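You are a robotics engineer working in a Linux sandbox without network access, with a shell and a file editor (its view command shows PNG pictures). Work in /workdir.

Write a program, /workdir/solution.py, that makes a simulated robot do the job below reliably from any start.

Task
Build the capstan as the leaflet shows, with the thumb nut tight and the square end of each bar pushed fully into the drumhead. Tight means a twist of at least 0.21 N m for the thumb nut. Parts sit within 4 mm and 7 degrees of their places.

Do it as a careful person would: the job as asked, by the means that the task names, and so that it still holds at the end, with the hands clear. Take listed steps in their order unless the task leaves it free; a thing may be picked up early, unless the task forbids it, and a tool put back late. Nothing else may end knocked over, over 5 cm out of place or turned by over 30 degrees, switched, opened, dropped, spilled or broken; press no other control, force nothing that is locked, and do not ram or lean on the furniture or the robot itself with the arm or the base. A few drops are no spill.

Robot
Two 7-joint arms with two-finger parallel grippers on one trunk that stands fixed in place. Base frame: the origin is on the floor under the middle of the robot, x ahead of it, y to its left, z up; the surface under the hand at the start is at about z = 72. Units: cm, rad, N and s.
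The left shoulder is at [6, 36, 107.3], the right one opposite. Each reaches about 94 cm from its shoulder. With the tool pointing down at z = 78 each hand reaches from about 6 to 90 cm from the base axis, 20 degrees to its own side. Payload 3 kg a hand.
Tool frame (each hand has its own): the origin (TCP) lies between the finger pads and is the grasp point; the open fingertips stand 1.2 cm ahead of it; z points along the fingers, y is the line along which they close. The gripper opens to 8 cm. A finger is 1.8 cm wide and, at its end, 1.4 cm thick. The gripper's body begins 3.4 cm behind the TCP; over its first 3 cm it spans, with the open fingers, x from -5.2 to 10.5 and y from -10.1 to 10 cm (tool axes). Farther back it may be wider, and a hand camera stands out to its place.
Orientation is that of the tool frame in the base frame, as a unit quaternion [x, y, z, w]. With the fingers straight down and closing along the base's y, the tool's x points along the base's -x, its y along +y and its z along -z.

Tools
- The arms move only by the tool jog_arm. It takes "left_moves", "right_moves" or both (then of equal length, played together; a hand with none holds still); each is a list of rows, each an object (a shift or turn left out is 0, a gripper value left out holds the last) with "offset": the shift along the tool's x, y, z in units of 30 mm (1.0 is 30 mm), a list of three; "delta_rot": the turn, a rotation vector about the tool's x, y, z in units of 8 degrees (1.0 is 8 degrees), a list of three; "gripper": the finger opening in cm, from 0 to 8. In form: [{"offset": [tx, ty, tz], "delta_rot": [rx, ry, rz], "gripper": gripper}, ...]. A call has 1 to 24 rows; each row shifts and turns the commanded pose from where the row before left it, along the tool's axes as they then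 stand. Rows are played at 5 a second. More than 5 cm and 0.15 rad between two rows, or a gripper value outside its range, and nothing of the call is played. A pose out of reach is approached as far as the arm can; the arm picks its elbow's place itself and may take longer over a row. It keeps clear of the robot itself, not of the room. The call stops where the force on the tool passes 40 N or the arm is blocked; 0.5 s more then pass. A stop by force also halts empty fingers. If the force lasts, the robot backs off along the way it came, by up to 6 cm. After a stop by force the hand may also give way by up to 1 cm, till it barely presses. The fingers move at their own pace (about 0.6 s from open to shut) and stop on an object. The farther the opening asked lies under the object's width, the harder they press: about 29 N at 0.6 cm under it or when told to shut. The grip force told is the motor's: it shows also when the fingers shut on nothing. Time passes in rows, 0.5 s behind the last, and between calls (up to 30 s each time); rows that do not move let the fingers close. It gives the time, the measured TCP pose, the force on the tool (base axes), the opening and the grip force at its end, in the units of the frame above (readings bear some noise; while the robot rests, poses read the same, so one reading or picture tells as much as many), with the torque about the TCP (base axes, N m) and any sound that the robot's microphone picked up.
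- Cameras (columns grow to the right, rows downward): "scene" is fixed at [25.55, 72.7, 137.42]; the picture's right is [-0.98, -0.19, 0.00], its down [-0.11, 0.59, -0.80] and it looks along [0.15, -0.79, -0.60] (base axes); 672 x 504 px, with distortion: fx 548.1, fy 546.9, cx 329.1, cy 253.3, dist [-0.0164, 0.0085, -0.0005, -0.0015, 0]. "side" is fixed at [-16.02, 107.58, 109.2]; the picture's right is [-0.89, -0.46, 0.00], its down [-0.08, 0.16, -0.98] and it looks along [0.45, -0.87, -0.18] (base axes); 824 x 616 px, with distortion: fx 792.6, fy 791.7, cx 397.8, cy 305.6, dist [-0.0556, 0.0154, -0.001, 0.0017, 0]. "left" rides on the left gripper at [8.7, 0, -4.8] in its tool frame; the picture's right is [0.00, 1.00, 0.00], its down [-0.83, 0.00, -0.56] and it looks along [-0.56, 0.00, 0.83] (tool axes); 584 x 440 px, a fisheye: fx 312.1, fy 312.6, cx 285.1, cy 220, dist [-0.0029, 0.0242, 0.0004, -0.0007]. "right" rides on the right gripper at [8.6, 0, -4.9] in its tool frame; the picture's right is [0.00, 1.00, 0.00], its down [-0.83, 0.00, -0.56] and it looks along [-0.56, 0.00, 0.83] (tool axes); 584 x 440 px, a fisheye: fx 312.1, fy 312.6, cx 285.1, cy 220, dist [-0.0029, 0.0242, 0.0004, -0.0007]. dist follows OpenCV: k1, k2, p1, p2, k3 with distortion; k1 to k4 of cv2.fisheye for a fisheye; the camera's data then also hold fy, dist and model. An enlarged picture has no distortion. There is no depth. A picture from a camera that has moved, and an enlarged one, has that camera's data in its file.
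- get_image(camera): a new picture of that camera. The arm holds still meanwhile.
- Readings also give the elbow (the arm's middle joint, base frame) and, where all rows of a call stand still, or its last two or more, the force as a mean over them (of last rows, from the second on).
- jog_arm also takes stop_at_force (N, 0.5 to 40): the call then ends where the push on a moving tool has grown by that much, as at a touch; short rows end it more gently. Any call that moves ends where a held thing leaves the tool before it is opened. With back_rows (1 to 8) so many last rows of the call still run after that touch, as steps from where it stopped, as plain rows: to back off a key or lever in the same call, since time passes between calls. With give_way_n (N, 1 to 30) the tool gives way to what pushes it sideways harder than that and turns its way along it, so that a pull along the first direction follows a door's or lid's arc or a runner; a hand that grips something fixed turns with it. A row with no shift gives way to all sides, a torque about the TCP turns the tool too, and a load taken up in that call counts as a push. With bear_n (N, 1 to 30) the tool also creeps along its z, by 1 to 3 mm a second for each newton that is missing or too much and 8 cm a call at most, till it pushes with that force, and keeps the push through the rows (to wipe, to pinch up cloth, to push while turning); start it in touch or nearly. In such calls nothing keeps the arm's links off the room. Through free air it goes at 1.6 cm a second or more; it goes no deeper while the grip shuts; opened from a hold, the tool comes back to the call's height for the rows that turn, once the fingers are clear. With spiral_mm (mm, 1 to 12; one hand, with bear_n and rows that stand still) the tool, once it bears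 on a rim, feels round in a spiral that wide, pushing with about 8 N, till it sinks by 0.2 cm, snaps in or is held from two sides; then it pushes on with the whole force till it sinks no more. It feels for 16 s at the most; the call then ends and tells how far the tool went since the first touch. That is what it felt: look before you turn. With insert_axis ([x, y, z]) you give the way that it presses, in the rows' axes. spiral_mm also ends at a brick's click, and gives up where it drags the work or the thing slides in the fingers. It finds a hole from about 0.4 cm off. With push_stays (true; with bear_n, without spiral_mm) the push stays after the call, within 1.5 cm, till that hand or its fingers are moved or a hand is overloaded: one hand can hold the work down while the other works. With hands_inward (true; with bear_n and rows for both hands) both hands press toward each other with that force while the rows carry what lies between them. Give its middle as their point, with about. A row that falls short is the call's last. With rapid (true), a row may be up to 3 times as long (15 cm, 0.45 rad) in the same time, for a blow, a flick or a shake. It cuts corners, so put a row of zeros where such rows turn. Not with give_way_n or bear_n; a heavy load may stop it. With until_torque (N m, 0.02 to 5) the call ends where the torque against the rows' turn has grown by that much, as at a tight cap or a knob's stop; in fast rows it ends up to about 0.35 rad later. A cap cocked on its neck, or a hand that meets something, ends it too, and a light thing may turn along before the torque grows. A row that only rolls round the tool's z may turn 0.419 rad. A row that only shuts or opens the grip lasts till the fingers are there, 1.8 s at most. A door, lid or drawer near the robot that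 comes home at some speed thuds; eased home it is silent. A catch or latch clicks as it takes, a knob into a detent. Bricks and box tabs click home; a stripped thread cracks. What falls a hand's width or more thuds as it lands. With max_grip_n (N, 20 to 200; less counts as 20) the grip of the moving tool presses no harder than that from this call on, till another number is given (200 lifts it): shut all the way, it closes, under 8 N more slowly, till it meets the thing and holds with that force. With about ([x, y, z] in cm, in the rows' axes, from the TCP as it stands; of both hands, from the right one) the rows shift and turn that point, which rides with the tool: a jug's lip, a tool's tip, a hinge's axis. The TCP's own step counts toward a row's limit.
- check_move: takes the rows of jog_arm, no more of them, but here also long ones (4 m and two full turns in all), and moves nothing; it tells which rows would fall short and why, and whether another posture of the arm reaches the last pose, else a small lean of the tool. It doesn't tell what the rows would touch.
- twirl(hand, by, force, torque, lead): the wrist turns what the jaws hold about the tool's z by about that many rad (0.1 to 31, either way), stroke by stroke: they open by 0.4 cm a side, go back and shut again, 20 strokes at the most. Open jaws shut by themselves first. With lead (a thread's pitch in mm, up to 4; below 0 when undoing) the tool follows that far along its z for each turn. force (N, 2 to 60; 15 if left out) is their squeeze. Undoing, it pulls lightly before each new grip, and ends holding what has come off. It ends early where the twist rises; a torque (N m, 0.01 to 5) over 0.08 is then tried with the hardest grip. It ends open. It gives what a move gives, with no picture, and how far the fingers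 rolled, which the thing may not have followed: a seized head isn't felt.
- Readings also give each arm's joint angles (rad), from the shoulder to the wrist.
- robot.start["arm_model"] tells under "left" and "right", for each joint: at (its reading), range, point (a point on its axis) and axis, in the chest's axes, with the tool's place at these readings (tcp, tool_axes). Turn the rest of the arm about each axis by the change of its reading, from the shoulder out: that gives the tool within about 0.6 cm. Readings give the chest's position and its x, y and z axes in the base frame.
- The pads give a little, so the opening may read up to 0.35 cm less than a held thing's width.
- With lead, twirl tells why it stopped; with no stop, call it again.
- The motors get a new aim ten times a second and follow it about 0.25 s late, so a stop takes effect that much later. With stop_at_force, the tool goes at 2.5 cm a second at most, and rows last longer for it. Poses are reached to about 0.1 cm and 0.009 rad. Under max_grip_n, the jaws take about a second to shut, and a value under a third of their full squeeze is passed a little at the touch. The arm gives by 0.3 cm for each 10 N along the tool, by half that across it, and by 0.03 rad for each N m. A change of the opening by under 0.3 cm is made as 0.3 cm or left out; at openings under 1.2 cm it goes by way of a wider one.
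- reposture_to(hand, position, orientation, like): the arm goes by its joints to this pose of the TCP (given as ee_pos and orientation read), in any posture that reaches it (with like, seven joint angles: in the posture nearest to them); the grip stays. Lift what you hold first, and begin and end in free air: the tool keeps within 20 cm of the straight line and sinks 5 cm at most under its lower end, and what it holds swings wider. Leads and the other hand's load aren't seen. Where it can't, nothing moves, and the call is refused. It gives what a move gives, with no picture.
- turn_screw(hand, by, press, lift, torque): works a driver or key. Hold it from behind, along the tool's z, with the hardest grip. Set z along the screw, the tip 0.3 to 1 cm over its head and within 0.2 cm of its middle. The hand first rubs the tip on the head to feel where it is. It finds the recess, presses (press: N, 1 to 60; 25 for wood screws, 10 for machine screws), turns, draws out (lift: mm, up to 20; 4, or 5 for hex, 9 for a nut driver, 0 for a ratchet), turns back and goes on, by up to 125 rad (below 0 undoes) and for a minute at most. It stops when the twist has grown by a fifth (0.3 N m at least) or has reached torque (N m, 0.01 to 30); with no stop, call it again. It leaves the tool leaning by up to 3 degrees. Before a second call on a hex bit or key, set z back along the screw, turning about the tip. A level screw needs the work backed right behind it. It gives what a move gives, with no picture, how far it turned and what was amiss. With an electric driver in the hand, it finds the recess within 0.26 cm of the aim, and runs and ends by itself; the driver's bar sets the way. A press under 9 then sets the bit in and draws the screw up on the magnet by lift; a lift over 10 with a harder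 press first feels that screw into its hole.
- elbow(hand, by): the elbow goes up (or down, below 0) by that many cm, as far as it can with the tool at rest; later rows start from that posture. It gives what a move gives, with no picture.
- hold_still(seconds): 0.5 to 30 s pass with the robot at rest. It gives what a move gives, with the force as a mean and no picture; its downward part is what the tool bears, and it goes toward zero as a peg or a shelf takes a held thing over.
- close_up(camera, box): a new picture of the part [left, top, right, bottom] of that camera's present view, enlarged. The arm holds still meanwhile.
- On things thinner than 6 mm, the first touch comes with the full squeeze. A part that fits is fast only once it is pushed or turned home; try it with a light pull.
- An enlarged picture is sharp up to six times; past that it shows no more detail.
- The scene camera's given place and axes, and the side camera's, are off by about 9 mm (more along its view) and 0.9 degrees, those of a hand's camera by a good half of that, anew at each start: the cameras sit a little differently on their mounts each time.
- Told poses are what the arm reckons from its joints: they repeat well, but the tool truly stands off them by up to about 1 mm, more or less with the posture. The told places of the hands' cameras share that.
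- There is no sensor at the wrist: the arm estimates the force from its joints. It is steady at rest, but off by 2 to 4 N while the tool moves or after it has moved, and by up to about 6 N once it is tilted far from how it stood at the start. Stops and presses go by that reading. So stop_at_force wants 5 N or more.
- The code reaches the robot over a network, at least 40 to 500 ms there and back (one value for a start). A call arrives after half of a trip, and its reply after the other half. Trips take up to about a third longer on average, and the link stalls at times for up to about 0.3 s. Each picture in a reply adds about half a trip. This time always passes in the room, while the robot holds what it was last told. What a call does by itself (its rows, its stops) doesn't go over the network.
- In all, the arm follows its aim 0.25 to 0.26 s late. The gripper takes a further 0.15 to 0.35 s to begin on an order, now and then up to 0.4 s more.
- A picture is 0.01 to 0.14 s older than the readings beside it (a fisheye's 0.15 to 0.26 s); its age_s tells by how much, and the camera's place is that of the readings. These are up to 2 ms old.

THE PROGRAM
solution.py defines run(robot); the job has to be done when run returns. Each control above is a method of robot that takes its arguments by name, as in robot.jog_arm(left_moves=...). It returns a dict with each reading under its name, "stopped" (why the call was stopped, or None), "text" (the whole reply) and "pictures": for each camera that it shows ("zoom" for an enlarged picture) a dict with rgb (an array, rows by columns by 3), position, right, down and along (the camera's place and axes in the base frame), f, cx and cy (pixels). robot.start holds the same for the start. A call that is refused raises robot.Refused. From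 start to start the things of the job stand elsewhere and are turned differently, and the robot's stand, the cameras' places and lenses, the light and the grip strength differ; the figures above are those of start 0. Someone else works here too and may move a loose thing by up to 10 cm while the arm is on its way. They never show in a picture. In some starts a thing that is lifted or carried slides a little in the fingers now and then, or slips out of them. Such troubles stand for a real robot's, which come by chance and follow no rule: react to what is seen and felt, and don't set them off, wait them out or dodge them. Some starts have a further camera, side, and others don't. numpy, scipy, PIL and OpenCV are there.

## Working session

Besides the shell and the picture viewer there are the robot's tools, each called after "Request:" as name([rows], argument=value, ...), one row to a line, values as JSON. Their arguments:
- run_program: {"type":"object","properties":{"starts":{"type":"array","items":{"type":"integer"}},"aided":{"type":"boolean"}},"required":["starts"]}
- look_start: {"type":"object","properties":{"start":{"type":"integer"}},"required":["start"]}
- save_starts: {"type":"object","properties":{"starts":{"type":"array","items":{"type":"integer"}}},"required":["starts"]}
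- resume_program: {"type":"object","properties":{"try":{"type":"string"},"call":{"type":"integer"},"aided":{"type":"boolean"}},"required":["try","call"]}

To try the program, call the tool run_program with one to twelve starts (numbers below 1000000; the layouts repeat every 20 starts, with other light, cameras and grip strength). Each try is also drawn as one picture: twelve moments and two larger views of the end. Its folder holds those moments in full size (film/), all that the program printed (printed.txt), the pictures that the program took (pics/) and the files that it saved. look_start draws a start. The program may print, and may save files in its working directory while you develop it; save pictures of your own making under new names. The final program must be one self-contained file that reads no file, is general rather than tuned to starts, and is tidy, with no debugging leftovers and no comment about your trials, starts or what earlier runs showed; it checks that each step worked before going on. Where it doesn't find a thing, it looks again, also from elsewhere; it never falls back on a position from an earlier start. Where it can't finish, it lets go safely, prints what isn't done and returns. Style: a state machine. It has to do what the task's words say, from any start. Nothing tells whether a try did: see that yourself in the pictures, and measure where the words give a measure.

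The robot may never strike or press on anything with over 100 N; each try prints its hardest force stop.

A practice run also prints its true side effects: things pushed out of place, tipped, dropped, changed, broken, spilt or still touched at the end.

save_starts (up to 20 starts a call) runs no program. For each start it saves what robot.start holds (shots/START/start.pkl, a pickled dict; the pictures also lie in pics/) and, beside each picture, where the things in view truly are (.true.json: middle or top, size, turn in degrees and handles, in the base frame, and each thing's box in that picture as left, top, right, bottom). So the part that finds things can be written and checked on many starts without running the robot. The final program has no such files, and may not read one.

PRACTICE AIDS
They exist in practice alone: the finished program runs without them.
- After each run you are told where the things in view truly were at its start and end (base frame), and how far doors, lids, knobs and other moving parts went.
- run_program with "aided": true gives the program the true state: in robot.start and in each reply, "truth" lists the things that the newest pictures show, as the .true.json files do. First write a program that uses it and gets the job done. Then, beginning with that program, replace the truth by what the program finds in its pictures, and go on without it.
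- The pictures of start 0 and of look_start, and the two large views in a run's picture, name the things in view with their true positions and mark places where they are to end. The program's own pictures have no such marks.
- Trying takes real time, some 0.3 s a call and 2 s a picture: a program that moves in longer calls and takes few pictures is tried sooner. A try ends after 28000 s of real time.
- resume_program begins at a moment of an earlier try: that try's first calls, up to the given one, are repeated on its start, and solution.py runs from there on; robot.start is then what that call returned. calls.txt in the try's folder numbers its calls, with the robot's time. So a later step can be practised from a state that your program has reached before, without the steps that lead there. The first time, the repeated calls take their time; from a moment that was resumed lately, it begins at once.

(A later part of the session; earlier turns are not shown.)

```bash
cd /workdir; cat src/f_bench.py src/g_grips.py
```

```text
# ----------------------------------------------------------------------------
# What is known of the bench
# ----------------------------------------------------------------------------

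HOLE_DEPTH = 2.4
SIXTHS = range(0, 360, 60)


class Place:
    """Where a part belongs, in the barrel's frame; turns are the yaws that it may have there."""

    def __init__(self, kind, name, where, turns=(0,)):
        self.kind, self.name, self.where, self.turns = kind, name, where, turns
        self.filled = False
        self.tight = kind is not NUTS

    def is_met_by(self, part, bench):
        """Whether the part sits here well within the tolerance."""
        if part is None or not self.tight:
            return False
        miss = inverse(bench.seat(self)) @ part.pose
        return np.linalg.norm(miss[:3, 3]) < 0.27 and angle_between(miss[:3, 2], Z) < 5


def leaflet_places():
    """The places in the order of the leaflet's steps."""
    whelp = shift(BARREL_FLAT + 0.03, 0, DECK_TOP)
    bar = shift(DRUM_RADIUS - HOLE_DEPTH, 0, BARREL_TOP + HOLE_LEVEL)
    return [*(Place(WHELPS, f"whelp {n + 1}", turn(Z, yaw) @ whelp) for n, yaw in enumerate(SIXTHS)),
            Place(DRUMHEADS, "drumhead", shift(z=BARREL_TOP), SIXTHS),
            Place(NUTS, "thumb nut", shift(z=BARREL_TOP + HUB_TOP), TWELFTHS),
            *(Place(BARS, f"bar {n + 1}", turn(Z, yaw) @ bar) for n, yaw in enumerate(SIXTHS))]


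def hole_yaw(views, drumhead, others):
    """By how many degrees the bar holes in the rim are turned from the drumhead's x axis."""
    angles = np.radians(np.arange(0, 360, 0.25))
    outward = np.column_stack([np.cos(angles), np.sin(angles), 0 * angles])
    half = round(4 * np.degrees(HOLE_MOUTH / 2 / DRUM_RADIUS))
    score = np.zeros(240)
    for view in views:
        rings = [carry(drumhead.pose, DRUM_RADIUS * outward + (HOLE_LEVEL + z) * Z) for z in (-0.2, 0, 0.15, 0.3)]
        pixels = view.project(np.array(rings))
        light = np.log(view.colours(pixels).sum(-1) + DARK).mean(0)
        sight = rings[1] - view.eye
        facing = -np.sum(unit(sight) * (outward @ drumhead.pose[:3, :3].T), 1)
        free = cast([view.fingers, *others], view.eye, unit(sight))[0] > np.linalg.norm(sight, axis=1)
        seen = ndimage.minimum_filter1d((facing > 0.15) & free & view.shows(pixels).all(0), 25, mode="wrap")
        rise = ndimage.gaussian_filter1d(light, 3, order=1, mode="wrap") * facing * seen
        score += (np.roll(rise, -half) - np.roll(rise, half)).reshape(6, -1).sum(0)
    return wrap(np.argmax(score) / 4, 60), score.max()


def find_mat(views):
    """The mat as a flat box."""
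    corners = []
    for view in views:
        plan = Plan(view, (20, -60), (100, 60))
        mask = cv2.morphologyEx(np.uint8(plan.mask(["mat"])), cv2.MORPH_OPEN, np.ones((9, 9)))
        labels, count = ndimage.label(grown(mask, 6))
        if count:
            patch = (mask > 0) & (labels == 1 + np.argmax(np.bincount(labels.ravel())[1:]))
            spans = [np.nonzero(counts > 0.25 * counts.max())[0][[0, -1]] for counts in (patch.sum(0), patch.sum(1))]
            corners.append(plan.low + CELL * np.transpose(spans))
    if not corners:
        raise Trouble("the mat is not in view")
    low, high = np.concatenate(corners).min(0) - 0.25, np.concatenate(corners).max(0) + 0.25
    return Body([box(*zip(low, high), (TABLE_LEVEL, MAT_LEVEL), "mat")], np.eye(4))


def search_barrel(views, mat, fitted):
    """The barrel as wide pictures show it, with the parts that have been fitted (given in its frame)."""
    low, high = mat.points[:, :2].min(0), mat.points[:, :2].max(0)
    found = [(0.0, None)]
    for view in views:
        for barrel in spot(Plan(view, low - 8, high + 8), BARRELS):
            for place in (barrel.pose, barrel.pose @ turn(Z, 90)):
                guess = Body(BARREL, place)
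                around = [view.fingers, *(Body(part.shape, place @ part.pose) for part in fitted)]
                found.append((fit([view], guess, around, (1, 1, 0.3, 0, 0, 5), 1.5), guess))
    share, barrel = max(found, key=lambda item: item[0])
    if share < 0.5:
        raise Trouble("the barrel is not in view")
    return barrel


def calibrate_camera(hand, views, barrel):
    """Fit the camera's mount and the barrel's place to views from all round; gives the share of edges found."""
    for reach in (1.5, 0.3):
        mount, place = hand.mount, shift(z=MAT_LEVEL - barrel.position[2]) @ barrel.pose

        def arrange(values):
            hand.mount, barrel.pose = mount @ twist(values[:6]), place @ shift(*values[6:8]) @ turn(Z, values[8])
            for view, play in zip(views, values[9:].reshape(-1, 2)):
                view.pose = view.tool @ hand.mount @ shift(*play)

        spread = [0.5, 0.5, 0.5, 0.01, 0.01, 0.01, 0.7, 0.7, 2.0] + [ARM_PLAY] * (2 * len(views))
        share = adjust([(view, barrel) for view in views], [], arrange, spread, reach)
        barrel.pose = max((barrel.pose, barrel.pose @ turn(Z, 90)), key=lambda place: agreement(
            views, Body(BARREL[3:4], place), [Body(BARREL[:3], place)]))
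    return share


class Bench:
    """The barrel with what has been fitted to it, the mat and the loose parts."""

    def __init__(self, barrel, mat):
        self.barrel, self.mat = barrel, mat
        self.places = leaflet_places()
        self.loose = {kind: [] for kind in (DRUMHEADS, WHELPS, BARS, NUTS)}
        self.stands, self.clutter = [], np.zeros((0, 2))
        self.failures = []

    @property
    def bounds(self):
        return self.mat.points[:, :2].min(0), self.mat.points[:, :2].max(0)

    @property
    def surround(self):
        """The table round the mat."""
        (x0, y0), (x1, y1) = self.bounds
        spans = (((x0 - 12, x0), (y0, y1)), ((x1, x1 + 30), (y0, y1)),
                 ((x0 - 12, x1 + 30), (y0 - 25, y0)), ((x0 - 12, x1 + 30), (y1, y1 + 25)))
        return [Body([box(xs, ys, (TABLE_LEVEL - 1, TABLE_LEVEL), "table") for xs, ys in spans], np.eye(4))]

    def seat(self, place):
        return self.barrel.pose @ place.where

    def built(self, but=None):
        fitted = [place for place in self.places if place.filled and place is not but]
        return [self.barrel] + [Body(place.kind.shape, self.seat(place)) for place in fitted]

    def things(self, but=None):
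        """All that stands on the mat, except for one loose part."""
        loose = [body for bodies in self.loose.values() for body in bodies if body is not but]
        return self.built() + self.stands + loose

    def next_step(self):
        """The kind of part that the leaflet asks for next, and its empty places."""
        empty = [place for place in self.places if not place.filled]
        kind = empty[0].kind if empty else None
        return kind, [place for place in empty if place.kind is kind]

    def remove(self, kind, part):
        """A loose part has been taken; its holder or its rails stay behind."""
        self.loose[kind].remove(part)
        if part.shape is WHELP_IN_HOLDER:
            self.stands.append(Body(HOLDER, part.pose))
        if kind is BARS and np.allclose(carry(part.pose, [0 * X, BAR_LENGTH * X])[:, 2], MAT_LEVEL + 1.2, atol=0.25):
            self.stands.append(Body(RAILS, part.pose))

    def hidden(self, points, eye, others=()):
        """The share of the points that the capstan or the others hide from an eye."""
        reach = cast([*self.built(), *others], eye, unit(points - eye))[0]
        return np.mean(reach < np.linalg.norm(points - eye, axis=1))

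    def track_barrel(self, views, others, reach):
        """Correct the barrel's pose by the views; false if they don't show it there."""
        barrel = Body(BARREL, self.barrel.pose)
        seen = fit(views, barrel, [*others, *self.built()[1:]], (reach, reach, 0.15, 0.2, 0.2, 1), reach) > 0.4
        if seen:
            self.barrel = barrel
        return seen

    def follow_barrel(self, views):
        """Make sure of the barrel in wide pictures, and search for it if it has been moved."""
        around = self.built()[1:]
        if max(fit([view], Body(BARREL, self.barrel.pose), around, (0.3, 0.3, 0.3, 0, 0, 1), 0.6) for view in views) < 0.5:
            fitted = [Body(place.kind.shape, place.where) for place in self.places if place.filled]
            found = search_barrel(views, self.mat, fitted).pose
            self.barrel.pose = min((found @ turn(Z, yaw) for yaw in range(0, 360, 90)),
                                   key=lambda place: turn_between(place, self.barrel.pose))

    def find_holes(self, view, others):
        """Put the places of the bars where the drumhead, which has some play on its key, has its holes."""
        seat = next(place for place in self.places if place.kind is DRUMHEADS)
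        drumhead = Body(DRUMHEAD, self.seat(seat))
        around = [view.fingers, *others, *self.built(but=seat)]
        fit([view], drumhead, around, (0.1, 0.1, 0.05, 0.2, 0.2, 0), 0.3)
        turned, strength = hole_yaw([view], drumhead, around)
        if strength > 0.05 and abs(turned) < 7:
            play = inverse(self.barrel.pose) @ drumhead.pose @ turn(Z, turned) @ inverse(seat.where)
            for place, drawn in zip(self.places, leaflet_places()):
                if place.kind is BARS:
                    place.where = play @ drawn.where

    def occupant(self, place, views):
        """The part that the views show in a place or part way in, if there is one."""
        part = Body(place.kind.shape, self.seat(place))
        out = X if place.kind is BARS else Z
        jumps = [pose(out * way) for way in (0.5, 1.0, 1.5)]
        around = [*(view.fingers for view in views[-1:] if len(views) == 1), *self.built(but=place), *self.surround]
        return part if refit(views, part, around, (0.15, 0.15, 0.15, 2, 2, 2), jumps) > 0.8 * place.kind.enough else None

    def note_parts(self, kind, views):
        """Add the loose parts of a kind that the views show on the mat and the table round it, short of the leaflet."""
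        low, high = self.bounds
        sighted = []
        for view in views:
            for body in spot(Plan(view, low - (10, 16), high + (5, 16)), kind, self.things()):
                way = body.middle - view.eye
                reach = cast(self.built(), view.eye, unit(way)[None])[0][0] - 0.6
                body.pose = pose(unit(way) * min(0.0, reach - np.linalg.norm(way))) @ body.pose
                distance = np.linalg.norm(body.middle - view.eye)
                nearer = [other for other in views if np.linalg.norm(body.middle - other.eye) < distance - 3]
                if body.middle[0] < high[0] + 3 and all(self.hidden(body.points, other.eye, [other.fingers]) > 0.15 for other in nearer):
                    sighted.append((distance, body))
        for _, body in sorted(sighted, key=lambda sighting: sighting[0]):
            if all(np.linalg.norm((body.middle - other.middle)[:2]) > 2.5 for other in self.loose[kind]):
                self.loose[kind].append(body)

    def take_stock(self, views):
        """Note anew where the loose parts are, and where the mat is not bare."""
        for bodies in self.loose.values():
            bodies.clear()
        for kind in self.loose:
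            if not all(place.filled for place in self.places if place.kind is kind):
                self.note_parts(kind, views)
        low, high = self.bounds
        bare = np.any([Plan(view, low + 1, high - 1).mask(["mat"]) for view in views], axis=0)
        covered = cv2.morphologyEx(np.uint8(~bare), cv2.MORPH_OPEN, np.ones((3, 3)))
        self.clutter = low + 1 + CELL * np.argwhere(covered)[:, ::-1]


# ----------------------------------------------------------------------------
# Ways to hold the parts
# ----------------------------------------------------------------------------

class Grip:
    """The tool's pose in the part's frame, the width between the pads and how little the grip is liked."""

    def __init__(self, tool, width, cost=0.0):
        self.tool, self.width, self.cost = tool, width, cost


SPARE_OPENING, HOVER = 1.4, 2.2

# Grips with which a part can be put in its place.
FITTING_GRIPS = {
    WHELPS: [Grip(stance((1.17, 0, WHELP_HEIGHT), 180, -6), 0.8)],
    DRUMHEADS: [Grip(stance((0, 0, DRUM_TOP + 1.4 + abs(tilt) / 140), yaw, tilt), 4.2, abs(tilt) / 15)
                for yaw in range(0, 360, 30) for tilt in (0, 15, -15)],
    NUTS: [Grip(stance((0, 0, 1.4), yaw), 2.72, abs(wrap(yaw - 15, 30)) / 50) for yaw in np.arange(0, 360, 7.5)],
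    BARS: [Grip(stance((3.9, 0, height), 180, tilt), 0.8, cost)
           for height, tilt, cost in ((0.37, 0, 0.0), (0.92, 0, 0.3), (0.7, 8, 0.6), (1.0, 8, 0.8))],
}

# Where a part can be pinched however it lies: a point, the line along which the fingers close, and the width.
PINCHES = {
    WHELPS: [((0.84, 0, 5.3), X, 1.67), ((1.07, 0, 0.7), X, 2.15), ((0.85, 0, 2.9), Z, WHELP_HEIGHT),
             *(((0.85, 0, z), Y, 0.8) for z in (5.1, 2.9, 0.8))],
    DRUMHEADS: [((0, 0, 2.9), turn(Z, yaw)[:3, 0], 4.2) for yaw in range(0, 180, 30)],
    NUTS: [((0, 0, 0.79), Z, 1.58), *(((0, 0, 0.83), turn(Z, yaw)[:3, 0], 2.72) for yaw in range(0, 180, 15))],
    BARS: [((x, 0, 0), Y, width) for x, width in ((1.0, 0.8), (3.3, 0.8), (5.5, 0.76), (7.5, 0.72), (9.4, 0.69))],
}

# The ways to put a part down: first those from which it can be fitted, then those halfway there.
STANDINGS = {
    WHELPS: [[UPRIGHT], [turn(X, 90), turn(X, -90)]],
    DRUMHEADS: [[UPRIGHT]],
    NUTS: [[UPRIGHT], [turn(Y, 90) @ turn(Z, roll) for roll in ALL_ROUND], [turn(X, 180)]],
    BARS: [[turn(X, roll) for roll in range(0, 360, 90)]],
}
STEEPEST, HIGHEST_DROP = 82, 0.9


class Take:
    """A hand and its grip on a part, how awkward that is, and the shift that leads out into the open from there."""

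    def __init__(self, cost, hand, grip):
        self.cost, self.hand, self.grip, self.exit = cost, hand, grip, None


def upward(tool):
    """The steepest way up that doesn't go across the pads."""
    return unit(Z - tool[2, 1] * tool[:3, 1])


def room_for(hand, bench, tool, width, others):
    """The least gap round the gripper at a pose, with its fingers open round a width."""
    opening = width + SPARE_OPENING
    lowest = hand.lowest(tool, opening)
    if lowest < TABLE_LEVEL + 0.1:
        return 0.0
    return hand.room(tool, opening, others if lowest > MAT_LEVEL + 0.1 else [*others, bench.mat])


def hindrance(hand, bench, tool, width, others):
    """How awkward it is to stand at a pose with the fingers open round a width."""
    room = room_for(hand, bench, tool, width, others) if angle_between(tool[:3, 2], -Z) < STEEPEST else 0.0
    if room < 0.05:
        return OUT_OF_REACH
    shunned = sum(np.linalg.norm((tool - failed)[:3, 3]) < 1.0 and turn_between(tool, failed) < 15 for failed in bench.failures)
    return 1 - room + 2 * shunned + hand.arm.strain(tool, others) + hand.reluctance(tool[:3, 3])


def loose_grips(hand, bench, kind, part, others):
    """Grips on a part as it lies, each as deep as there is room for."""
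    grips = []
    for point, axis, width in PINCHES[kind]:
        across = part.pose[:3, :3] @ axis
        for side in (across, -across) if abs(across[2]) < 0.75 else ():
            down = side[2] * side - Z
            level = frame(carry(part.pose, point), down, np.cross(side, down))
            for tilt in (0, -10, -20, 20, 35, 48):
                for lift in (0.5, 0.75, 0.95, 1.08):
                    tool = level @ shift(z=-lift) @ turn(Y, tilt)
                    if room_for(hand, bench, tool, width, [part, *others]) > 0.05:
                        cost = 0.3 + abs(tilt) / 60 + 0.3 * lift + abs(side[2]) + 0.05 * np.linalg.norm(tool[:3, 3] - part.middle)
                        grips.append(Grip(inverse(part.pose) @ tool, width, cost))
                        break
    return grips


def find_exit(take, bench, part, others):
    """See whether the hand can come and go straight down and up, along the tool or from outside the capstan."""
    hand, tool = take.hand, part.pose @ take.grip.tool
    lift = HOVER * upward(tool)
    others = [other for other in others if other.points[:, 2].max() > part.points[:, 2].min() + HOVER - 0.3]
    apart = [other for other in others if clearance(part, [other]) > -0.15]
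    for way in (0 * Z, -10 * tool[:3, 2], 12 * unit((part.middle - bench.barrel.position) * (1, 1, 0))):
        path = [pose(lift + step) for step in np.r_[np.linspace(0 * Z, way, 16 if way.any() else 0), np.linspace(way, way + 12 * Z, 16)]]
        if (all(hand.room(step @ tool, take.grip.width + SPARE_OPENING, others) > 0.2 for step in path[::3])
                and all(clearance(Body(part.shape, step @ part.pose), apart) > -0.05 for step in path)
                and hand.arm.strain(pose(lift + way) @ tool, others) < OUT_OF_REACH):
            take.exit = way
            return True
    return False


def feasible(takes, bench, part, others):
    """The takes that have a way in and out, the least awkward first."""
    takes = sorted((take for take in takes if take.cost < OUT_OF_REACH), key=lambda take: take.cost)
    return (take for take in takes if find_exit(take, bench, part, others))


def easiest_turn(hand, seat, place, hold):
    """Of the yaws that a part may have in its place, the one that points the tool away from the shoulder."""
    bearing = hand.arm.bearing(seat[:3, 3])
    return min(place.turns, key=lambda yaw: abs(wrap(yaw_of(seat @ turn(Z, yaw) @ inverse(hold)) - bearing)))


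def fitting_strain(hand, bench, place, grip):
    """How awkward it is to bring a part to its place in that grip."""
    seat = bench.seat(place) @ shift(HOLE_DEPTH + 0.6 if place.kind is BARS else 0)
    return hand.arm.strain(seat @ turn(Z, easiest_turn(hand, seat, place, inverse(grip.tool))) @ grip.tool)


def best_fitting(hands, bench, place, part, others):
    """The best take to put a part straight in its place; None if there is none."""
    takes = []
    for hand in hands if place.kind is not NUTS or angle_between(part.pose[:3, 2], Z) < 10 else ():
        for grip in FITTING_GRIPS[place.kind]:
            tool = part.pose @ grip.tool
            cost = grip.cost + hindrance(hand, bench, tool, grip.width, others) if tool[2, 2] < -0.6 else OUT_OF_REACH
            if cost < OUT_OF_REACH:
                cost += abs(wrap(yaw_of(tool) - hand.arm.bearing(part.position))) / 400 + hand.arm.stretch(tool) / 200
                takes.append(Take(cost + fitting_strain(hand, bench, place, grip), hand, grip))
    return next(feasible(takes, bench, part, others), None)


def free_spots(bench, kind, others):
    """Three points on the mat with room for a part and the fingers, the handiest first."""
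    margin = kind.radius + 1.5
    spots = np.stack(np.meshgrid(*(np.arange(a + margin, b - margin) for a, b in zip(*bench.bounds))), -1).reshape(-1, 2)
    taken = [carry(body.pose, solid.wire)[:, :2] for body in others for solid in body.shape]
    room = cKDTree(np.concatenate([bench.clutter, *taken])).query(spots)[0] - kind.radius
    worth = (np.minimum(room, 4.0) - 0.05 * np.linalg.norm(spots - (47, 0), axis=1)
             + 0.1 * np.minimum(np.linalg.norm(spots - bench.barrel.position[:2], axis=1), 22))
    chosen = []
    while len(chosen) < 3 and (not chosen or room[np.argmax(worth)] > 1.5):
        chosen.append(spots[np.argmax(worth)])
        worth -= 10 * (np.linalg.norm(spots - chosen[-1], axis=1) < 10)
    return chosen


class Parking:
    """The ways to put a part down on a free spot, so that it can be taken better from there."""

    def __init__(self, hands, bench, place, others):
        self.hands, self.bench, self.place, self.others = hands, bench, place, others
        self.spots = free_spots(bench, place.kind, others)
        self.known = {}

    def sequel(self, stage, tip, rest):
        """How awkward it is to go on with the part from a rest: to fit it, or to take it on to the stage before."""
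        kind, bench = self.place.kind, self.bench
        if stage == 0:
            yaw = round(heading(rest[:3, 0])) if len(self.place.turns) == 1 else 0
            key = (*Body(kind.shape, rest).middle[:2].round(), yaw)
                part = Body(kind.shape, shift(*key[:2]) @ resting(kind.shape, UPRIGHT, [yaw])[0].pose)
                take = best_fitting(self.hands, bench, self.place, part, self.others)
                self.known[key] = take.cost if take else OUT_OF_REACH
            return min(self.known[key], 10.0)
        key = tip.round(1).tobytes()
            grips = loose_grips(self.hands[0], bench, kind, Body(kind.shape, rest), [])
            self.known[key] = sorted((grip for grip in grips if self.tips(inverse(grip.tool), stage - 1)), key=lambda grip: grip.cost)[:2]
        return min([10.0, *(hindrance(hand, bench, rest @ grip.tool, grip.width, self.others)
                            for grip in self.known[key] for hand in self.hands)])

    def tips(self, hold, stage):
        """The standings of a stage that a hold allows. A nut may be let go leaning, as it then rights itself."""
        tips = []
        for tip in STANDINGS[self.place.kind][stage]:
            fingers = (tip @ inverse(hold))[:3, 2]
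            tilt = angle_between(fingers, -Z)
            lean = np.clip(tilt - 45, 0, 15) if self.place.kind is NUTS else 0.0
            if tilt - lean < STEEPEST:
                tips.append((tilt, turn(unit(np.cross(fingers, -Z)), lean) @ tip))
        return [tip for _, tip in sorted(tips, key=lambda item: item[0])[:2]]

    def best(self, hand, hold, width, stage):
        """(cost, pose of the part) for the best way to put it down at a stage."""
        best = (OUT_OF_REACH, None)
        for rank, spot in enumerate(self.spots):
            for tip in self.tips(hold, stage):
                for body in resting(self.place.kind.shape, tip, TWELFTHS):
                    rest = shift(*spot) @ body.pose
                    drop = max(0.0, MAT_LEVEL + 0.12 - hand.lowest(rest @ inverse(hold), width + SPARE_OPENING))
                    if drop < HIGHEST_DROP and rank + 2 * drop < best[0]:
                        raised = shift(z=drop) @ rest
                        cost = rank + 2 * drop + hindrance(hand, self.bench, raised @ inverse(hold), width, self.others)
                        if cost < best[0]:
                            best = min(best, (cost + self.sequel(stage, tip, rest), raised), key=lambda way: way[0])
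        return best


def best_move(hands, bench, place, part, others):
    """(take, rest) to put a part down nearer to how it can be taken for fitting; None if there is no way."""
    kind = place.kind
    parking = Parking(hands, bench, place, [*others, part])
    grips = FITTING_GRIPS[kind] + loose_grips(hands[0], bench, kind, part, others)
    for stage in range(len(STANDINGS[kind])):
        takes = (Take(grip.cost + hindrance(hand, bench, part.pose @ grip.tool, grip.width, others), hand, grip)
                 for grip in grips if parking.tips(inverse(grip.tool), stage) for hand in hands)
        best, move = 15.0 if stage + 1 < len(STANDINGS[kind]) else OUT_OF_REACH, None
        for count, take in enumerate(feasible(takes, bench, part, others)):
            if take.cost > best or count > (6 if move else 25):
                break
            cost, rest = parking.best(take.hand, inverse(take.grip.tool), take.grip.width, stage)
            if take.cost + cost < best:
                best, move = take.cost + cost, (take, rest)
        if move:
            return move
    return None


def best_rest(hands, hand, bench, place):
    """The best pose in which to put down the part that a hand holds."""
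    parking = Parking(hands, bench, place, bench.things())
    for stage in range(len(STANDINGS[place.kind])):
        _, rest = parking.best(hand, hand.load.pose, hand.grip.width, stage)
        if rest is not None:
            return rest
    raise Trouble(f"there is no room to put the {place.kind.name} down")


def sits_well(hand, bench, place, tool):
    """Whether the hand can put its part home with the tool at that pose; the nut must also turn true."""
    off = untwist(hand.grip.tool @ hand.load.pose)
    if place.kind is NUTS and (np.hypot(*off[:2]) > 0.15 or abs(off[2]) > 0.2 or np.hypot(*off[3:5]) > 0.07):
        return False
    return (hand.grip in FITTING_GRIPS[place.kind] and hand.room(tool, hand.opening, bench.built()) > 0.03
            and hand.arm.strain(tool) < OUT_OF_REACH)
```

```bash
cd /workdir; cat src/h_job.py
```

```text
# ----------------------------------------------------------------------------
# The job
# ----------------------------------------------------------------------------

class State(Enum):
    FIND_BARREL = auto()
    CALIBRATE = auto()
    SURVEY = auto()
    SEARCH = auto()
    CHOOSE = auto()
    MEASURE = auto()
    GRASP = auto()
    CARRY = auto()
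    SET_DOWN = auto()
    SEAT_WHELP = auto()
    SEAT_DRUMHEAD = auto()
    START_NUT = auto()
    TIGHTEN_NUT = auto()
    PUSH_BAR = auto()
    CHECK = auto()
    INSPECT = auto()
    RECOVER = auto()
    GIVE_UP = auto()
    FINISH = auto()


FITTING_STATES = {WHELPS: State.SEAT_WHELP, DRUMHEADS: State.SEAT_DRUMHEAD, NUTS: State.START_NUT, BARS: State.PUSH_BAR}

# Where the wide pictures are taken from: ahead of and beside the mat's middle, and the tilt.
LOOKOUTS = ((0, 0, 25), (-8, -6, 25), (6, 6, 10), (-8, 6, 10), (6, -6, 25))

# How a part may have slid between the fingers, in the tool frame.
SLIDES = [shift(x, 0, z) @ turn(Y, pitch) for x, z, pitch in (
    (0.5, 0, 0), (-0.5, 0, 0), (0, 0.4, 0), (0, 0.8, 0), (0, 0, 8), (0, 0, -8), (0, 0.3, 16), (0, 0.3, -16))]

NUT_TORQUE, NUT_LEAD = 0.3, 1.25
WORTH_A_MOVE = 3.0
MOST_TROUBLES, MOST_SEARCHES = 12, 8


class Job:
    """The state machine; each state is the method of its name and returns the next state."""

    def __init__(self, robot):
        readings = dict(robot.start)
        self.hands = [Hand(robot, readings, side) for side in ("left", "right")]
        self.hand = self.hands[0]
        self.bench = self.place = self.part = self.rest = None
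        self.views, self.letdowns, self.retreat = [], [], []
        self.troubles = self.overviews = self.searches = self.moves = 0

    def run(self, state=State.FIND_BARREL):
        while state is not None:
            try:
                state = getattr(self, state.name.lower())()
            except Trouble as trouble:
                print(f"{state.name}: {trouble}")
                self.troubles += 1
                state = State.RECOVER if self.troubles < MOST_TROUBLES else State.GIVE_UP

    # ---- moving and looking ----

    def use(self, hand):
        """Make a hand the working one, and park the other."""
        if hand is not self.hand:
            self.hand.park()
            self.hand = hand
        next(other for other in self.hands if other is not hand).park()
        return hand

    def overview(self, x, y):
        """A wide picture from each hand; each new call takes them from somewhere else."""
        ahead, aside, tilt = LOOKOUTS[self.overviews % len(LOOKOUTS)]
        self.overviews += 1
        for hand in sorted(self.hands, key=lambda hand: hand.arm.sign * hand.pose[1, 3]):
            where = (x + ahead, y + aside + 19 * hand.arm.sign)
            lookout = stance((*where, MAT_LEVEL), 0) if hand.load else stance((*where, 106), 0, tilt)
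            hand.travel(hand.over(lookout, FREE_LEVEL), opening=None if hand.load else 8)
        return [hand.look() for hand in self.hands]

    def look_at(self, point, swerve, radius):
        """An enlarged picture of a point, if may be from swerve degrees beside the arm's own direction."""
        hand = self.hand
        yaw = hand.arm.bearing(point) + swerve * hand.arm.sign
        around = point + np.r_[1.5 * np.eye(3)[:2], -1.5 * np.eye(3)[:2], [0 * Z]]

        def drawback(more, tilt):
            tool = hand.camera_stance(point, yaw + more, tilt, 24)
            eye = carry(tool @ hand.mount, 0 * Z)
            hidden = self.bench.hidden(around, eye)
            repeated = sum(angle_between(eye - point, view.eye - point) < 25 for view in self.views)
            return abs(more) / 30 + abs(tilt + 8) / 30 + 4 * hand.arm.strain(tool) + 8 * hidden + 3 * repeated, tool

        _, tool = min((drawback(more, tilt) for tilt in (-8, 8, 25) for more in (0, 20, -20, 40, -40, 80, -80, 130, -130)),
                      key=lambda item: item[0])
        hand.travel(tool, opening=8)
        self.views.append(hand.look(point + radius * np.r_[np.eye(3), -np.eye(3)]))

    def sight_load(self):
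        """Measure how the part sits in the fingers."""
        hand = self.hand
        part = hand.held
        view = hand.look(np.r_[part.points + 0.8, part.points - 0.8])
        around = [view.fingers, *self.bench.things(), *self.bench.surround]
        as_taken = [inverse(hand.load.pose @ hand.grip.tool)] if len(self.place.turns) == 1 else []
        if refit([view], part, around, (0.15, 0.12, 0.15, 0.5, 2, 0.7), as_taken + SLIDES, view.tool) < 0.25:
            raise Trouble("the part is not seen in the fingers")
        hand.load.pose = inverse(view.tool) @ part.pose
        return view

    def sight_barrel(self):
        """Measure where the barrel stands, as the working hand sees it."""
        hand, bench = self.hand, self.bench
        view = hand.look(bench.barrel.points)
        if not bench.track_barrel([view], [view.fingers, *([hand.held] if hand.load else [])], 0.5):
            raise Trouble("the barrel is no longer where it was")
        return view

    # ---- getting to know the bench ----

    def find_barrel(self):
        views = self.overview(54, 0)
        mat = find_mat(views)
        barrel = search_barrel(views, mat, [])
        self.bench = Bench(barrel, mat)
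        self.overviews = 0
        return State.CALIBRATE

    def calibrate(self):
        """Find how each camera truly sits on its hand, from pictures all round the barrel."""
        barrel = self.bench.barrel
        for hand in self.hands[::-1]:
            self.use(hand)
            point = barrel.position + 3 * Z
            views = []
            for yaw, tilt in ((80, -8), (80, 25), (0, 25), (0, -8), (-80, -8), (-80, 25), (-160, 20), (-160, 0)):
                tool = hand.camera_stance(point, hand.arm.bearing(point) + yaw * hand.arm.sign, tilt, 25)
                if hand.arm.strain(tool) < 1.5 and len(views) < 6:
                    hand.travel(tool)
                    views.append(hand.look(barrel.points))
            if calibrate_camera(hand, views, barrel) < 0.6:
                self.bench = None
                raise Trouble(f"the pictures from the {hand.side} hand do not agree")
        return State.SURVEY

    def survey(self):
        """Look over the bench for the barrel and the loose parts."""
        bench = self.bench
        views = self.overview(*bench.mat.middle[:2])
        if self.place is None:
            bench.mat = find_mat(views)
        bench.follow_barrel(views)
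        bench.take_stock(views)
        return State.CHOOSE

    def search(self):
        """Look round the capstan for a part that is missing."""
        bench = self.bench
        kind, places = bench.next_step()
        point = bench.barrel.position + 3 * Z
        self.use(sorted(self.hands, key=lambda hand: hand.arm.stretch(stance(point, 0)))[self.searches // 4 % 2])
        self.views = []
        for swerve in (75, 0, -80, -160):
            if len(bench.loose[kind]) < len(places):
                self.look_at(point, swerve, 16)
                bench.note_parts(kind, self.views[-1:])
        return State.CHOOSE

    # ---- taking a part ----

    def choose(self):
        """Pick the next place of the leaflet, a part for it and the hand that looks at that part."""
        bench = self.bench
        kind, places = bench.next_step()
        if not places:
            return State.FINISH
        parts = bench.loose[kind]
        if len(parts) < len(places) and self.searches < (2 if parts else MOST_SEARCHES):
            self.searches += 1
            return State.SURVEY if self.searches % 2 else State.SEARCH
        if not parts:
            return State.GIVE_UP
        grip = FITTING_GRIPS[kind][0]
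        puts = np.array([[fitting_strain(hand, bench, place, grip) for place in places] for hand in self.hands])
        takes = np.array([[np.exp(hand.arm.stretch(stance(part.middle, 0)) / 8 - 8) + hand.reluctance(part.middle)
                           for part in parts] for hand in self.hands])
        costs = np.minimum(puts[:, :, None], 2 * WORTH_A_MOVE) + takes[:, None, :]
        doubts = [sum(np.linalg.norm(part.middle - point) < 2.5 for point in self.letdowns) for part in parts]
        pairs = zip(*linear_sum_assignment(costs.min(0) + 10 * np.array(doubts)))
        row, column = min(pairs, key=lambda pair: 100 * doubts[pair[1]] + np.linalg.norm(
            parts[pair[1]].middle - bench.barrel.position))
        self.place, self.part = places[row], parts[column]
        self.use(self.hands[np.argmin(takes[:, column])])
        return State.MEASURE

    def measure(self):
        """Find the chosen part's pose from two sides."""
        bench, part, kind = self.bench, self.part, self.place.kind
        others, point = bench.things(but=part), part.middle
        first = -25 * (sum(np.linalg.norm(point - letdown) < 2.5 for letdown in self.letdowns) % 3)
        self.views = []
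        self.look_at(point, first, kind.radius + 2.5)
        if not guess_poses(self.views, kind, kind.rests, part, bench.built()):
            return self.forget_part()
        self.look_at(point, first + 75, kind.radius + 2.5)
        share, found = locate(self.views, kind, part, bench.built(), others + bench.surround)
        if share < kind.enough:
            return self.forget_part()
        part.pose, part.shape = found.pose, found.shape
        bench.loose[kind] = [body for body in bench.loose[kind]
                             if body is part or np.linalg.norm((body.middle - part.middle)[:2]) > 1.5]
        if kind is BARS:
            part.pose = max((part.pose @ turn(X, roll) for roll in range(0, 360, 90)), key=lambda place: place[2, 2])
        return State.GRASP

    def forget_part(self):
        """The part isn't where it was thought to be, so others may have moved too."""
        self.letdowns.append(self.part.middle)
        self.bench.loose[self.place.kind].remove(self.part)
        return State.CHOOSE

    def grasp(self):
        """Take the part so that it can be fitted, or else so that it can be set down better."""
        bench, part, kind = self.bench, self.part, self.place.kind
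        others = bench.things(but=part)
        take = best_fitting(self.hands, bench, self.place, part, others)
        self.rest = None
        if take is None or take.cost > WORTH_A_MOVE + 2 * self.moves:
            take, self.rest = best_move(self.hands, bench, self.place, part, others) or (take, None)
        if take is None:
            self.letdowns.append(part.middle)
            raise Trouble(f"the {kind.name} cannot be taken as it lies")
        hand, grip = self.use(take.hand), take.grip
        tool = part.pose @ grip.tool
        lift = pose(HOVER * upward(tool))
        entry = pose(take.exit if take.exit.any() else 1.3 * Z) @ lift @ tool
        hand.travel(entry, opening=grip.width + (SPARE_OPENING if take.exit.any() else 3.5))
        self.retreat = [entry]
        if take.exit.any():
            hand.go(lift @ tool)
        view = hand.look(part.points)
        around = [view.fingers, *others, *bench.surround]
        fit([view, *self.views], part, around, (0.2, 0.2, 0.2, 2, 2, 2), 0.4)
        if fit([view], part, around, (0.08, 0.08, 0.03, 0.1, 0.1, 0.1), 0.2) < 0.7 * kind.enough:
            bench.failures.append(tool)
            raise Trouble(f"the {kind.name} is no longer where it was")
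        tool = part.pose @ grip.tool
        self.retreat = [lift @ tool, entry]
        hand.load, hand.grip = self.close_on(tool, grip), grip
        self.retreat = [entry]
        bench.remove(kind, part)
        if kind is BARS and clearance(part, bench.built()) < -0.2:
            hand.go(part.pose @ shift(HOLE_DEPTH + 0.5) @ grip.tool, step=0.4)
        hand.go(lift @ hand.aim, pose(take.exit) @ lift @ hand.aim)
        self.retreat = []
        return State.CARRY if self.rest is None else State.SET_DOWN

    def close_on(self, tool, grip):
        """Feel down to a pose and shut the fingers there; gives the part in the tool frame."""
        hand, part, kind = self.hand, self.part, self.place.kind
        self.bench.failures.append(tool)
        hand.go(self.retreat[0], opening=grip.width + SPARE_OPENING)
        if hand.feel(tool, 10):
            if np.linalg.norm((hand.pose - tool)[:3, 3]) > 0.35:
                raise Trouble("the fingers met something")
            hand.go(pose(0.08 * upward(tool)) @ hand.aim)
        load = Body(kind.shape, inverse(hand.pose) @ part.pose)
        hand.set_fingers(0)
        if abs(hand.opening - grip.width) > 0.3:
            raise Trouble(f"the fingers missed the {kind.name}")
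        self.bench.failures.pop()
        if kind is NUTS and clearance(part, [self.bench.barrel]) < 0 and part.position[2] > MAT_LEVEL + KEY_TOP:
            self.unscrew_nut()
        return load

    def unscrew_nut(self):
        """Take off a nut that sits on the stud without being tight."""
        hand = self.hand
        for _ in range(4):
            if "come off" in str(hand.call("twirl", hand=hand.side, by=-20, force=25, lead=-NUT_LEAD)):
                return
        raise Trouble("the thumb nut does not come off")

    # ---- putting it in its place ----

    def tool_for(self, offset):
        """The tool pose that has the held part at an offset from its place."""
        hand, seat = self.hand, self.bench.seat(self.place)
        return seat @ offset @ turn(Z, easiest_turn(hand, seat, self.place, hand.load.pose)) @ inverse(hand.load.pose)

    def gap(self):
        """Where the held part is, in the frame of its place."""
        return carry(inverse(self.bench.seat(self.place)), self.hand.held.position)

    def approach(self, *offsets):
        """Bring the held part through the offsets from its place; the last is where to back out to."""
        tools = [self.tool_for(offset) for offset in offsets]
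        self.hand.go(*tools)
        self.retreat = tools[-1:]

    def insert(self, goal):
        """Press the held part down to the goal; where it catches, feel round for the opening."""
        hand = self.hand
        hand.feel(self.tool_for(goal), 10, 0.2)
        if self.gap()[2] > 0.25:
            wiggle = [hand.held.pose @ turn(Z, yaw) @ inverse(hand.load.pose) for yaw in (0, 1.5, 3, 1.5, 0, -1.5, -3, -1.5, 0)]
            hand.play(wiggle, bear_n=12)
        if self.gap()[2] > 0.25:
            hand.feel(self.tool_for(goal), 14, 0.2)
        if self.gap()[2] > 0.25:
            hand.play([hand.aim] * 3, bear_n=12, spiral_mm=3, insert_axis=(-hand.pose[2, :3]).tolist())
        if self.gap()[2] > 0.25:
            raise Trouble(f"the {self.place.kind.name} does not go in")

    def let_go(self, spare):
        hand = self.hand
        hand.load, self.retreat = None, []
        hand.set_fingers(hand.opening + spare)
        hand.go(hand.aim @ shift(z=-2.5))

    def carry(self):
        """Bring the part to where its place is in view, and see that it still sits well enough in the fingers."""
        hand, kind = self.hand, self.place.kind
        lookouts = {WHELPS: [shift(1.0)], DRUMHEADS: [shift()], NUTS: [shift()],
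                    BARS: [shift(HOLE_DEPTH + 1.0, aside) for aside in (2.2, -2.2)]}[kind]
        lookout = min((self.tool_for(offset) for offset in lookouts), key=hand.arm.stretch)
        back = {DRUMHEADS: 7.0, NUTS: 3.0}.get(kind, 0.0)
        hand.travel(hand.over(pose(back * unit(lookout[:3, 0] * (-1, -1, 0))) @ lookout, FREE_LEVEL))
        self.views = [None if kind is BARS else self.sight_load(), self.sight_barrel()]
        self.rest = None
        return FITTING_STATES[kind] if self.sits_well() else State.SET_DOWN

    def sits_well(self):
        return sits_well(self.hand, self.bench, self.place, self.tool_for(UPRIGHT))

    def set_down(self):
        """Stand the held part on a free spot of the mat, to take it anew."""
        hand, bench, kind = self.hand, self.bench, self.place.kind
        self.moves += 1
        if self.rest is None:
            self.rest = best_rest(self.hands, hand, bench, self.place)
        hand.travel(shift(z=2) @ self.rest @ inverse(hand.load.pose))
        self.sight_load()
        tool = self.rest @ inverse(hand.load.pose)
        hand.go(shift(z=0.6) @ tool)
        hand.feel(tool, 6, 0.15)
        self.part, self.rest = hand.held, None
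        self.part.pose = shift(z=MAT_LEVEL - self.part.points[:, 2].min()) @ self.part.pose
        bench.loose[kind].append(self.part)
        self.let_go(SPARE_OPENING)
        return State.MEASURE

    def seat_whelp(self):
        self.hand.go(self.tool_for(shift(1.0, 0, 2.0)))
        self.sight_load()
        self.sight_barrel()
        self.approach(shift(0.3, 0, 1.8), shift(-0.02, 0, 1.6))
        self.insert(shift(-0.02))
        self.let_go(0.65)
        return State.CHECK

    def seat_drumhead(self):
        """The bar holes show how the hexagon inside is turned."""
        hand = self.hand
        turned, strength = hole_yaw(self.views[:1], hand.held, [])
        if strength < 0.02:
            raise Trouble("the bar holes of the drumhead are not seen")
        hand.load.pose = hand.load.pose @ turn(Z, turned)
        hand.go(self.tool_for(shift(z=5.5)))
        self.sight_load()
        self.approach(shift(z=4.4))
        self.insert(UPRIGHT)
        self.let_go(1.8)
        return State.CHECK

    def start_nut(self):
        """Set the nut lightly on the end of the stud."""
        self.hand.go(self.tool_for(shift(z=2.0)))
        self.sight_load()
        self.approach(shift(z=1.3))
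        for _ in range(2):
            self.hand.feel(self.tool_for(UPRIGHT), 6, 0.15)
            if self.gap()[2] < 0.9:
                return State.TIGHTEN_NUT
        raise Trouble("the thumb nut does not go onto the stud")

    def tighten_nut(self):
        """Run the nut down until the twist reaches the torque."""
        hand = self.hand
        hand.load, self.retreat = None, []
        for _ in range(4):
            stopped = hand.call("twirl", hand=hand.side, by=20, force=25, torque=NUT_TORQUE, lead=NUT_LEAD)
            if stopped:
                break
        self.place.tight = "rose to the torque" in str(stopped)
        if not self.place.tight:
            raise Trouble("the thumb nut does not come tight")
        self.let_go(1.0)
        return State.CHECK

    def push_bar(self):
        """Push the square end into its hole; where it butts against the rim, try a little higher or lower."""
        hand = self.hand
        self.bench.find_holes(self.views[1], [hand.held])
        self.approach(shift(HOLE_DEPTH + 1.1, 0, 3.0), shift(HOLE_DEPTH + 1.1, 0, 0.1))
        self.sight_load()
        if not self.sits_well():
            return State.SET_DOWN
        for aside, up in ((0, 0.08), (0, 0.25), (0, -0.1), (0, 0.42), (0.2, 0.15), (-0.2, 0.15), (0, -0.27)):
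            hand.go(self.tool_for(shift(HOLE_DEPTH + 0.35, aside, up)), step=0.4)
            goal = self.tool_for(shift(-0.4, aside, up))
            before = np.inf
            while self.gap()[0] < before - 0.1:
                before = self.gap()[0]
                hand.feel(goal, 6, 0.14)
                goal = pose(-(self.gap()[0] + 0.4) * self.bench.seat(self.place)[:3, 0]) @ hand.aim
                if self.gap()[0] < 0.1:
                    break
            if self.gap()[0] < 0.45:
                self.let_go(1.0)
                return State.CHECK
        raise Trouble("the bar does not go in")

    # ---- checking, and getting out of trouble ----

    def check(self):
        """See that the part stays in its place once it has been let go."""
        hand, bench, place = self.hand, self.bench, self.place
        hand.go(hand.aim @ shift(z=-3.0), opening=hand.opening + 3)
        view = hand.look(np.r_[Body(place.kind.shape, bench.seat(place)).points, bench.barrel.points])
        place.filled = True
        if not bench.track_barrel([view], [view.fingers], 0.5) or not place.is_met_by(bench.occupant(place, [view]), bench):
            return State.INSPECT
        self.troubles = self.overviews = self.searches = self.moves = 0
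        for each in self.hands:
            each.doubt = 0.0
        step_done = all(other.filled for other in bench.places if other.kind is place.kind)
        return State.INSPECT if step_done and place.kind in (WHELPS, BARS) else State.CHOOSE

    def inspect(self):
        """Look the capstan over from two sides; a part that isn't home is taken out and fitted again."""
        bench, kind = self.bench, self.place.kind
        point = bench.barrel.position + (9 if kind in (BARS, NUTS) else 6) * Z
        self.use(min(self.hands, key=lambda hand: hand.arm.stretch(stance(point, 0))))
        self.views = []
        for swerve in (55, -45):
            self.look_at(point, swerve, 13 if kind is BARS else 9)
        if not bench.track_barrel(self.views, [], 0.5):
            raise Trouble("the barrel is no longer where it was")
        if kind is BARS:
            bench.find_holes(self.views[1], [])
        astray = []
        for place in bench.places:
            if place.kind is kind:
                part = bench.occupant(place, self.views)
                place.filled = place.is_met_by(part, bench)
                if part and not place.filled:
                    astray.append((place, part))
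        found = [Body(kind.shape, bench.seat(place)) for place in bench.places if place.kind is kind and place.filled]
        bench.loose[kind] = [body for body in bench.loose[kind] if all(
            np.linalg.norm(body.middle - part.middle) > 2 for part in found + [part for _, part in astray])]
        for self.place, self.part in astray:
            bench.loose[kind].append(self.part)
        if astray:
            self.troubles += 1
            return State.GRASP if self.troubles < MOST_TROUBLES else State.GIVE_UP
        return State.CHOOSE

    def back_off(self):
        """Open the fingers if they hold nothing, and leave by the way that the hand came."""
        hand = self.hand
        retreat, self.retreat = self.retreat, []
        if hand.load is None:
            hand.set_fingers(hand.opening + 1)
        if retreat:
            hand.go(*retreat, step=CAREFUL / 2)
        elif hand.load is None:
            hand.go(hand.aim @ shift(z=-2.0))

    def recover(self):
        """Back away and look where the barrel is; go on with the part if it is still held, or else take stock anew."""
        if self.bench is None:
            return State.FIND_BARREL
        if self.place is None:
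            return State.SURVEY
        self.hand.doubt += 0.5
        self.back_off()
        if self.hand.load is None:
            self.survey()
            self.searches = 1
            return State.INSPECT
        if self.troubles > 1:
            self.bench.follow_barrel(self.overview(*self.bench.mat.middle[:2]))
            self.use(self.hand)
        self.rest = None
        return State.CARRY if self.troubles % 3 else State.SET_DOWN

    def give_up(self):
        """Put down what is held and say what is left to do."""
        for step in (self.back_off, self.set_down, self.back_off, self.set_down, self.finish):
            try:
                if self.hand.load or step == self.finish:
                    self.rest = None
                    step()
            except Trouble as trouble:
                print(f"GIVE_UP: {trouble}")
        places = self.bench.places if self.bench else leaflet_places()
        print("Not done:", ", ".join(place.name for place in places if not place.filled or place is self.place))
        return None

    def finish(self):
        self.hand.park()
        self.use(self.hand)
        return None


def run(robot):
    Job(robot).run()
```

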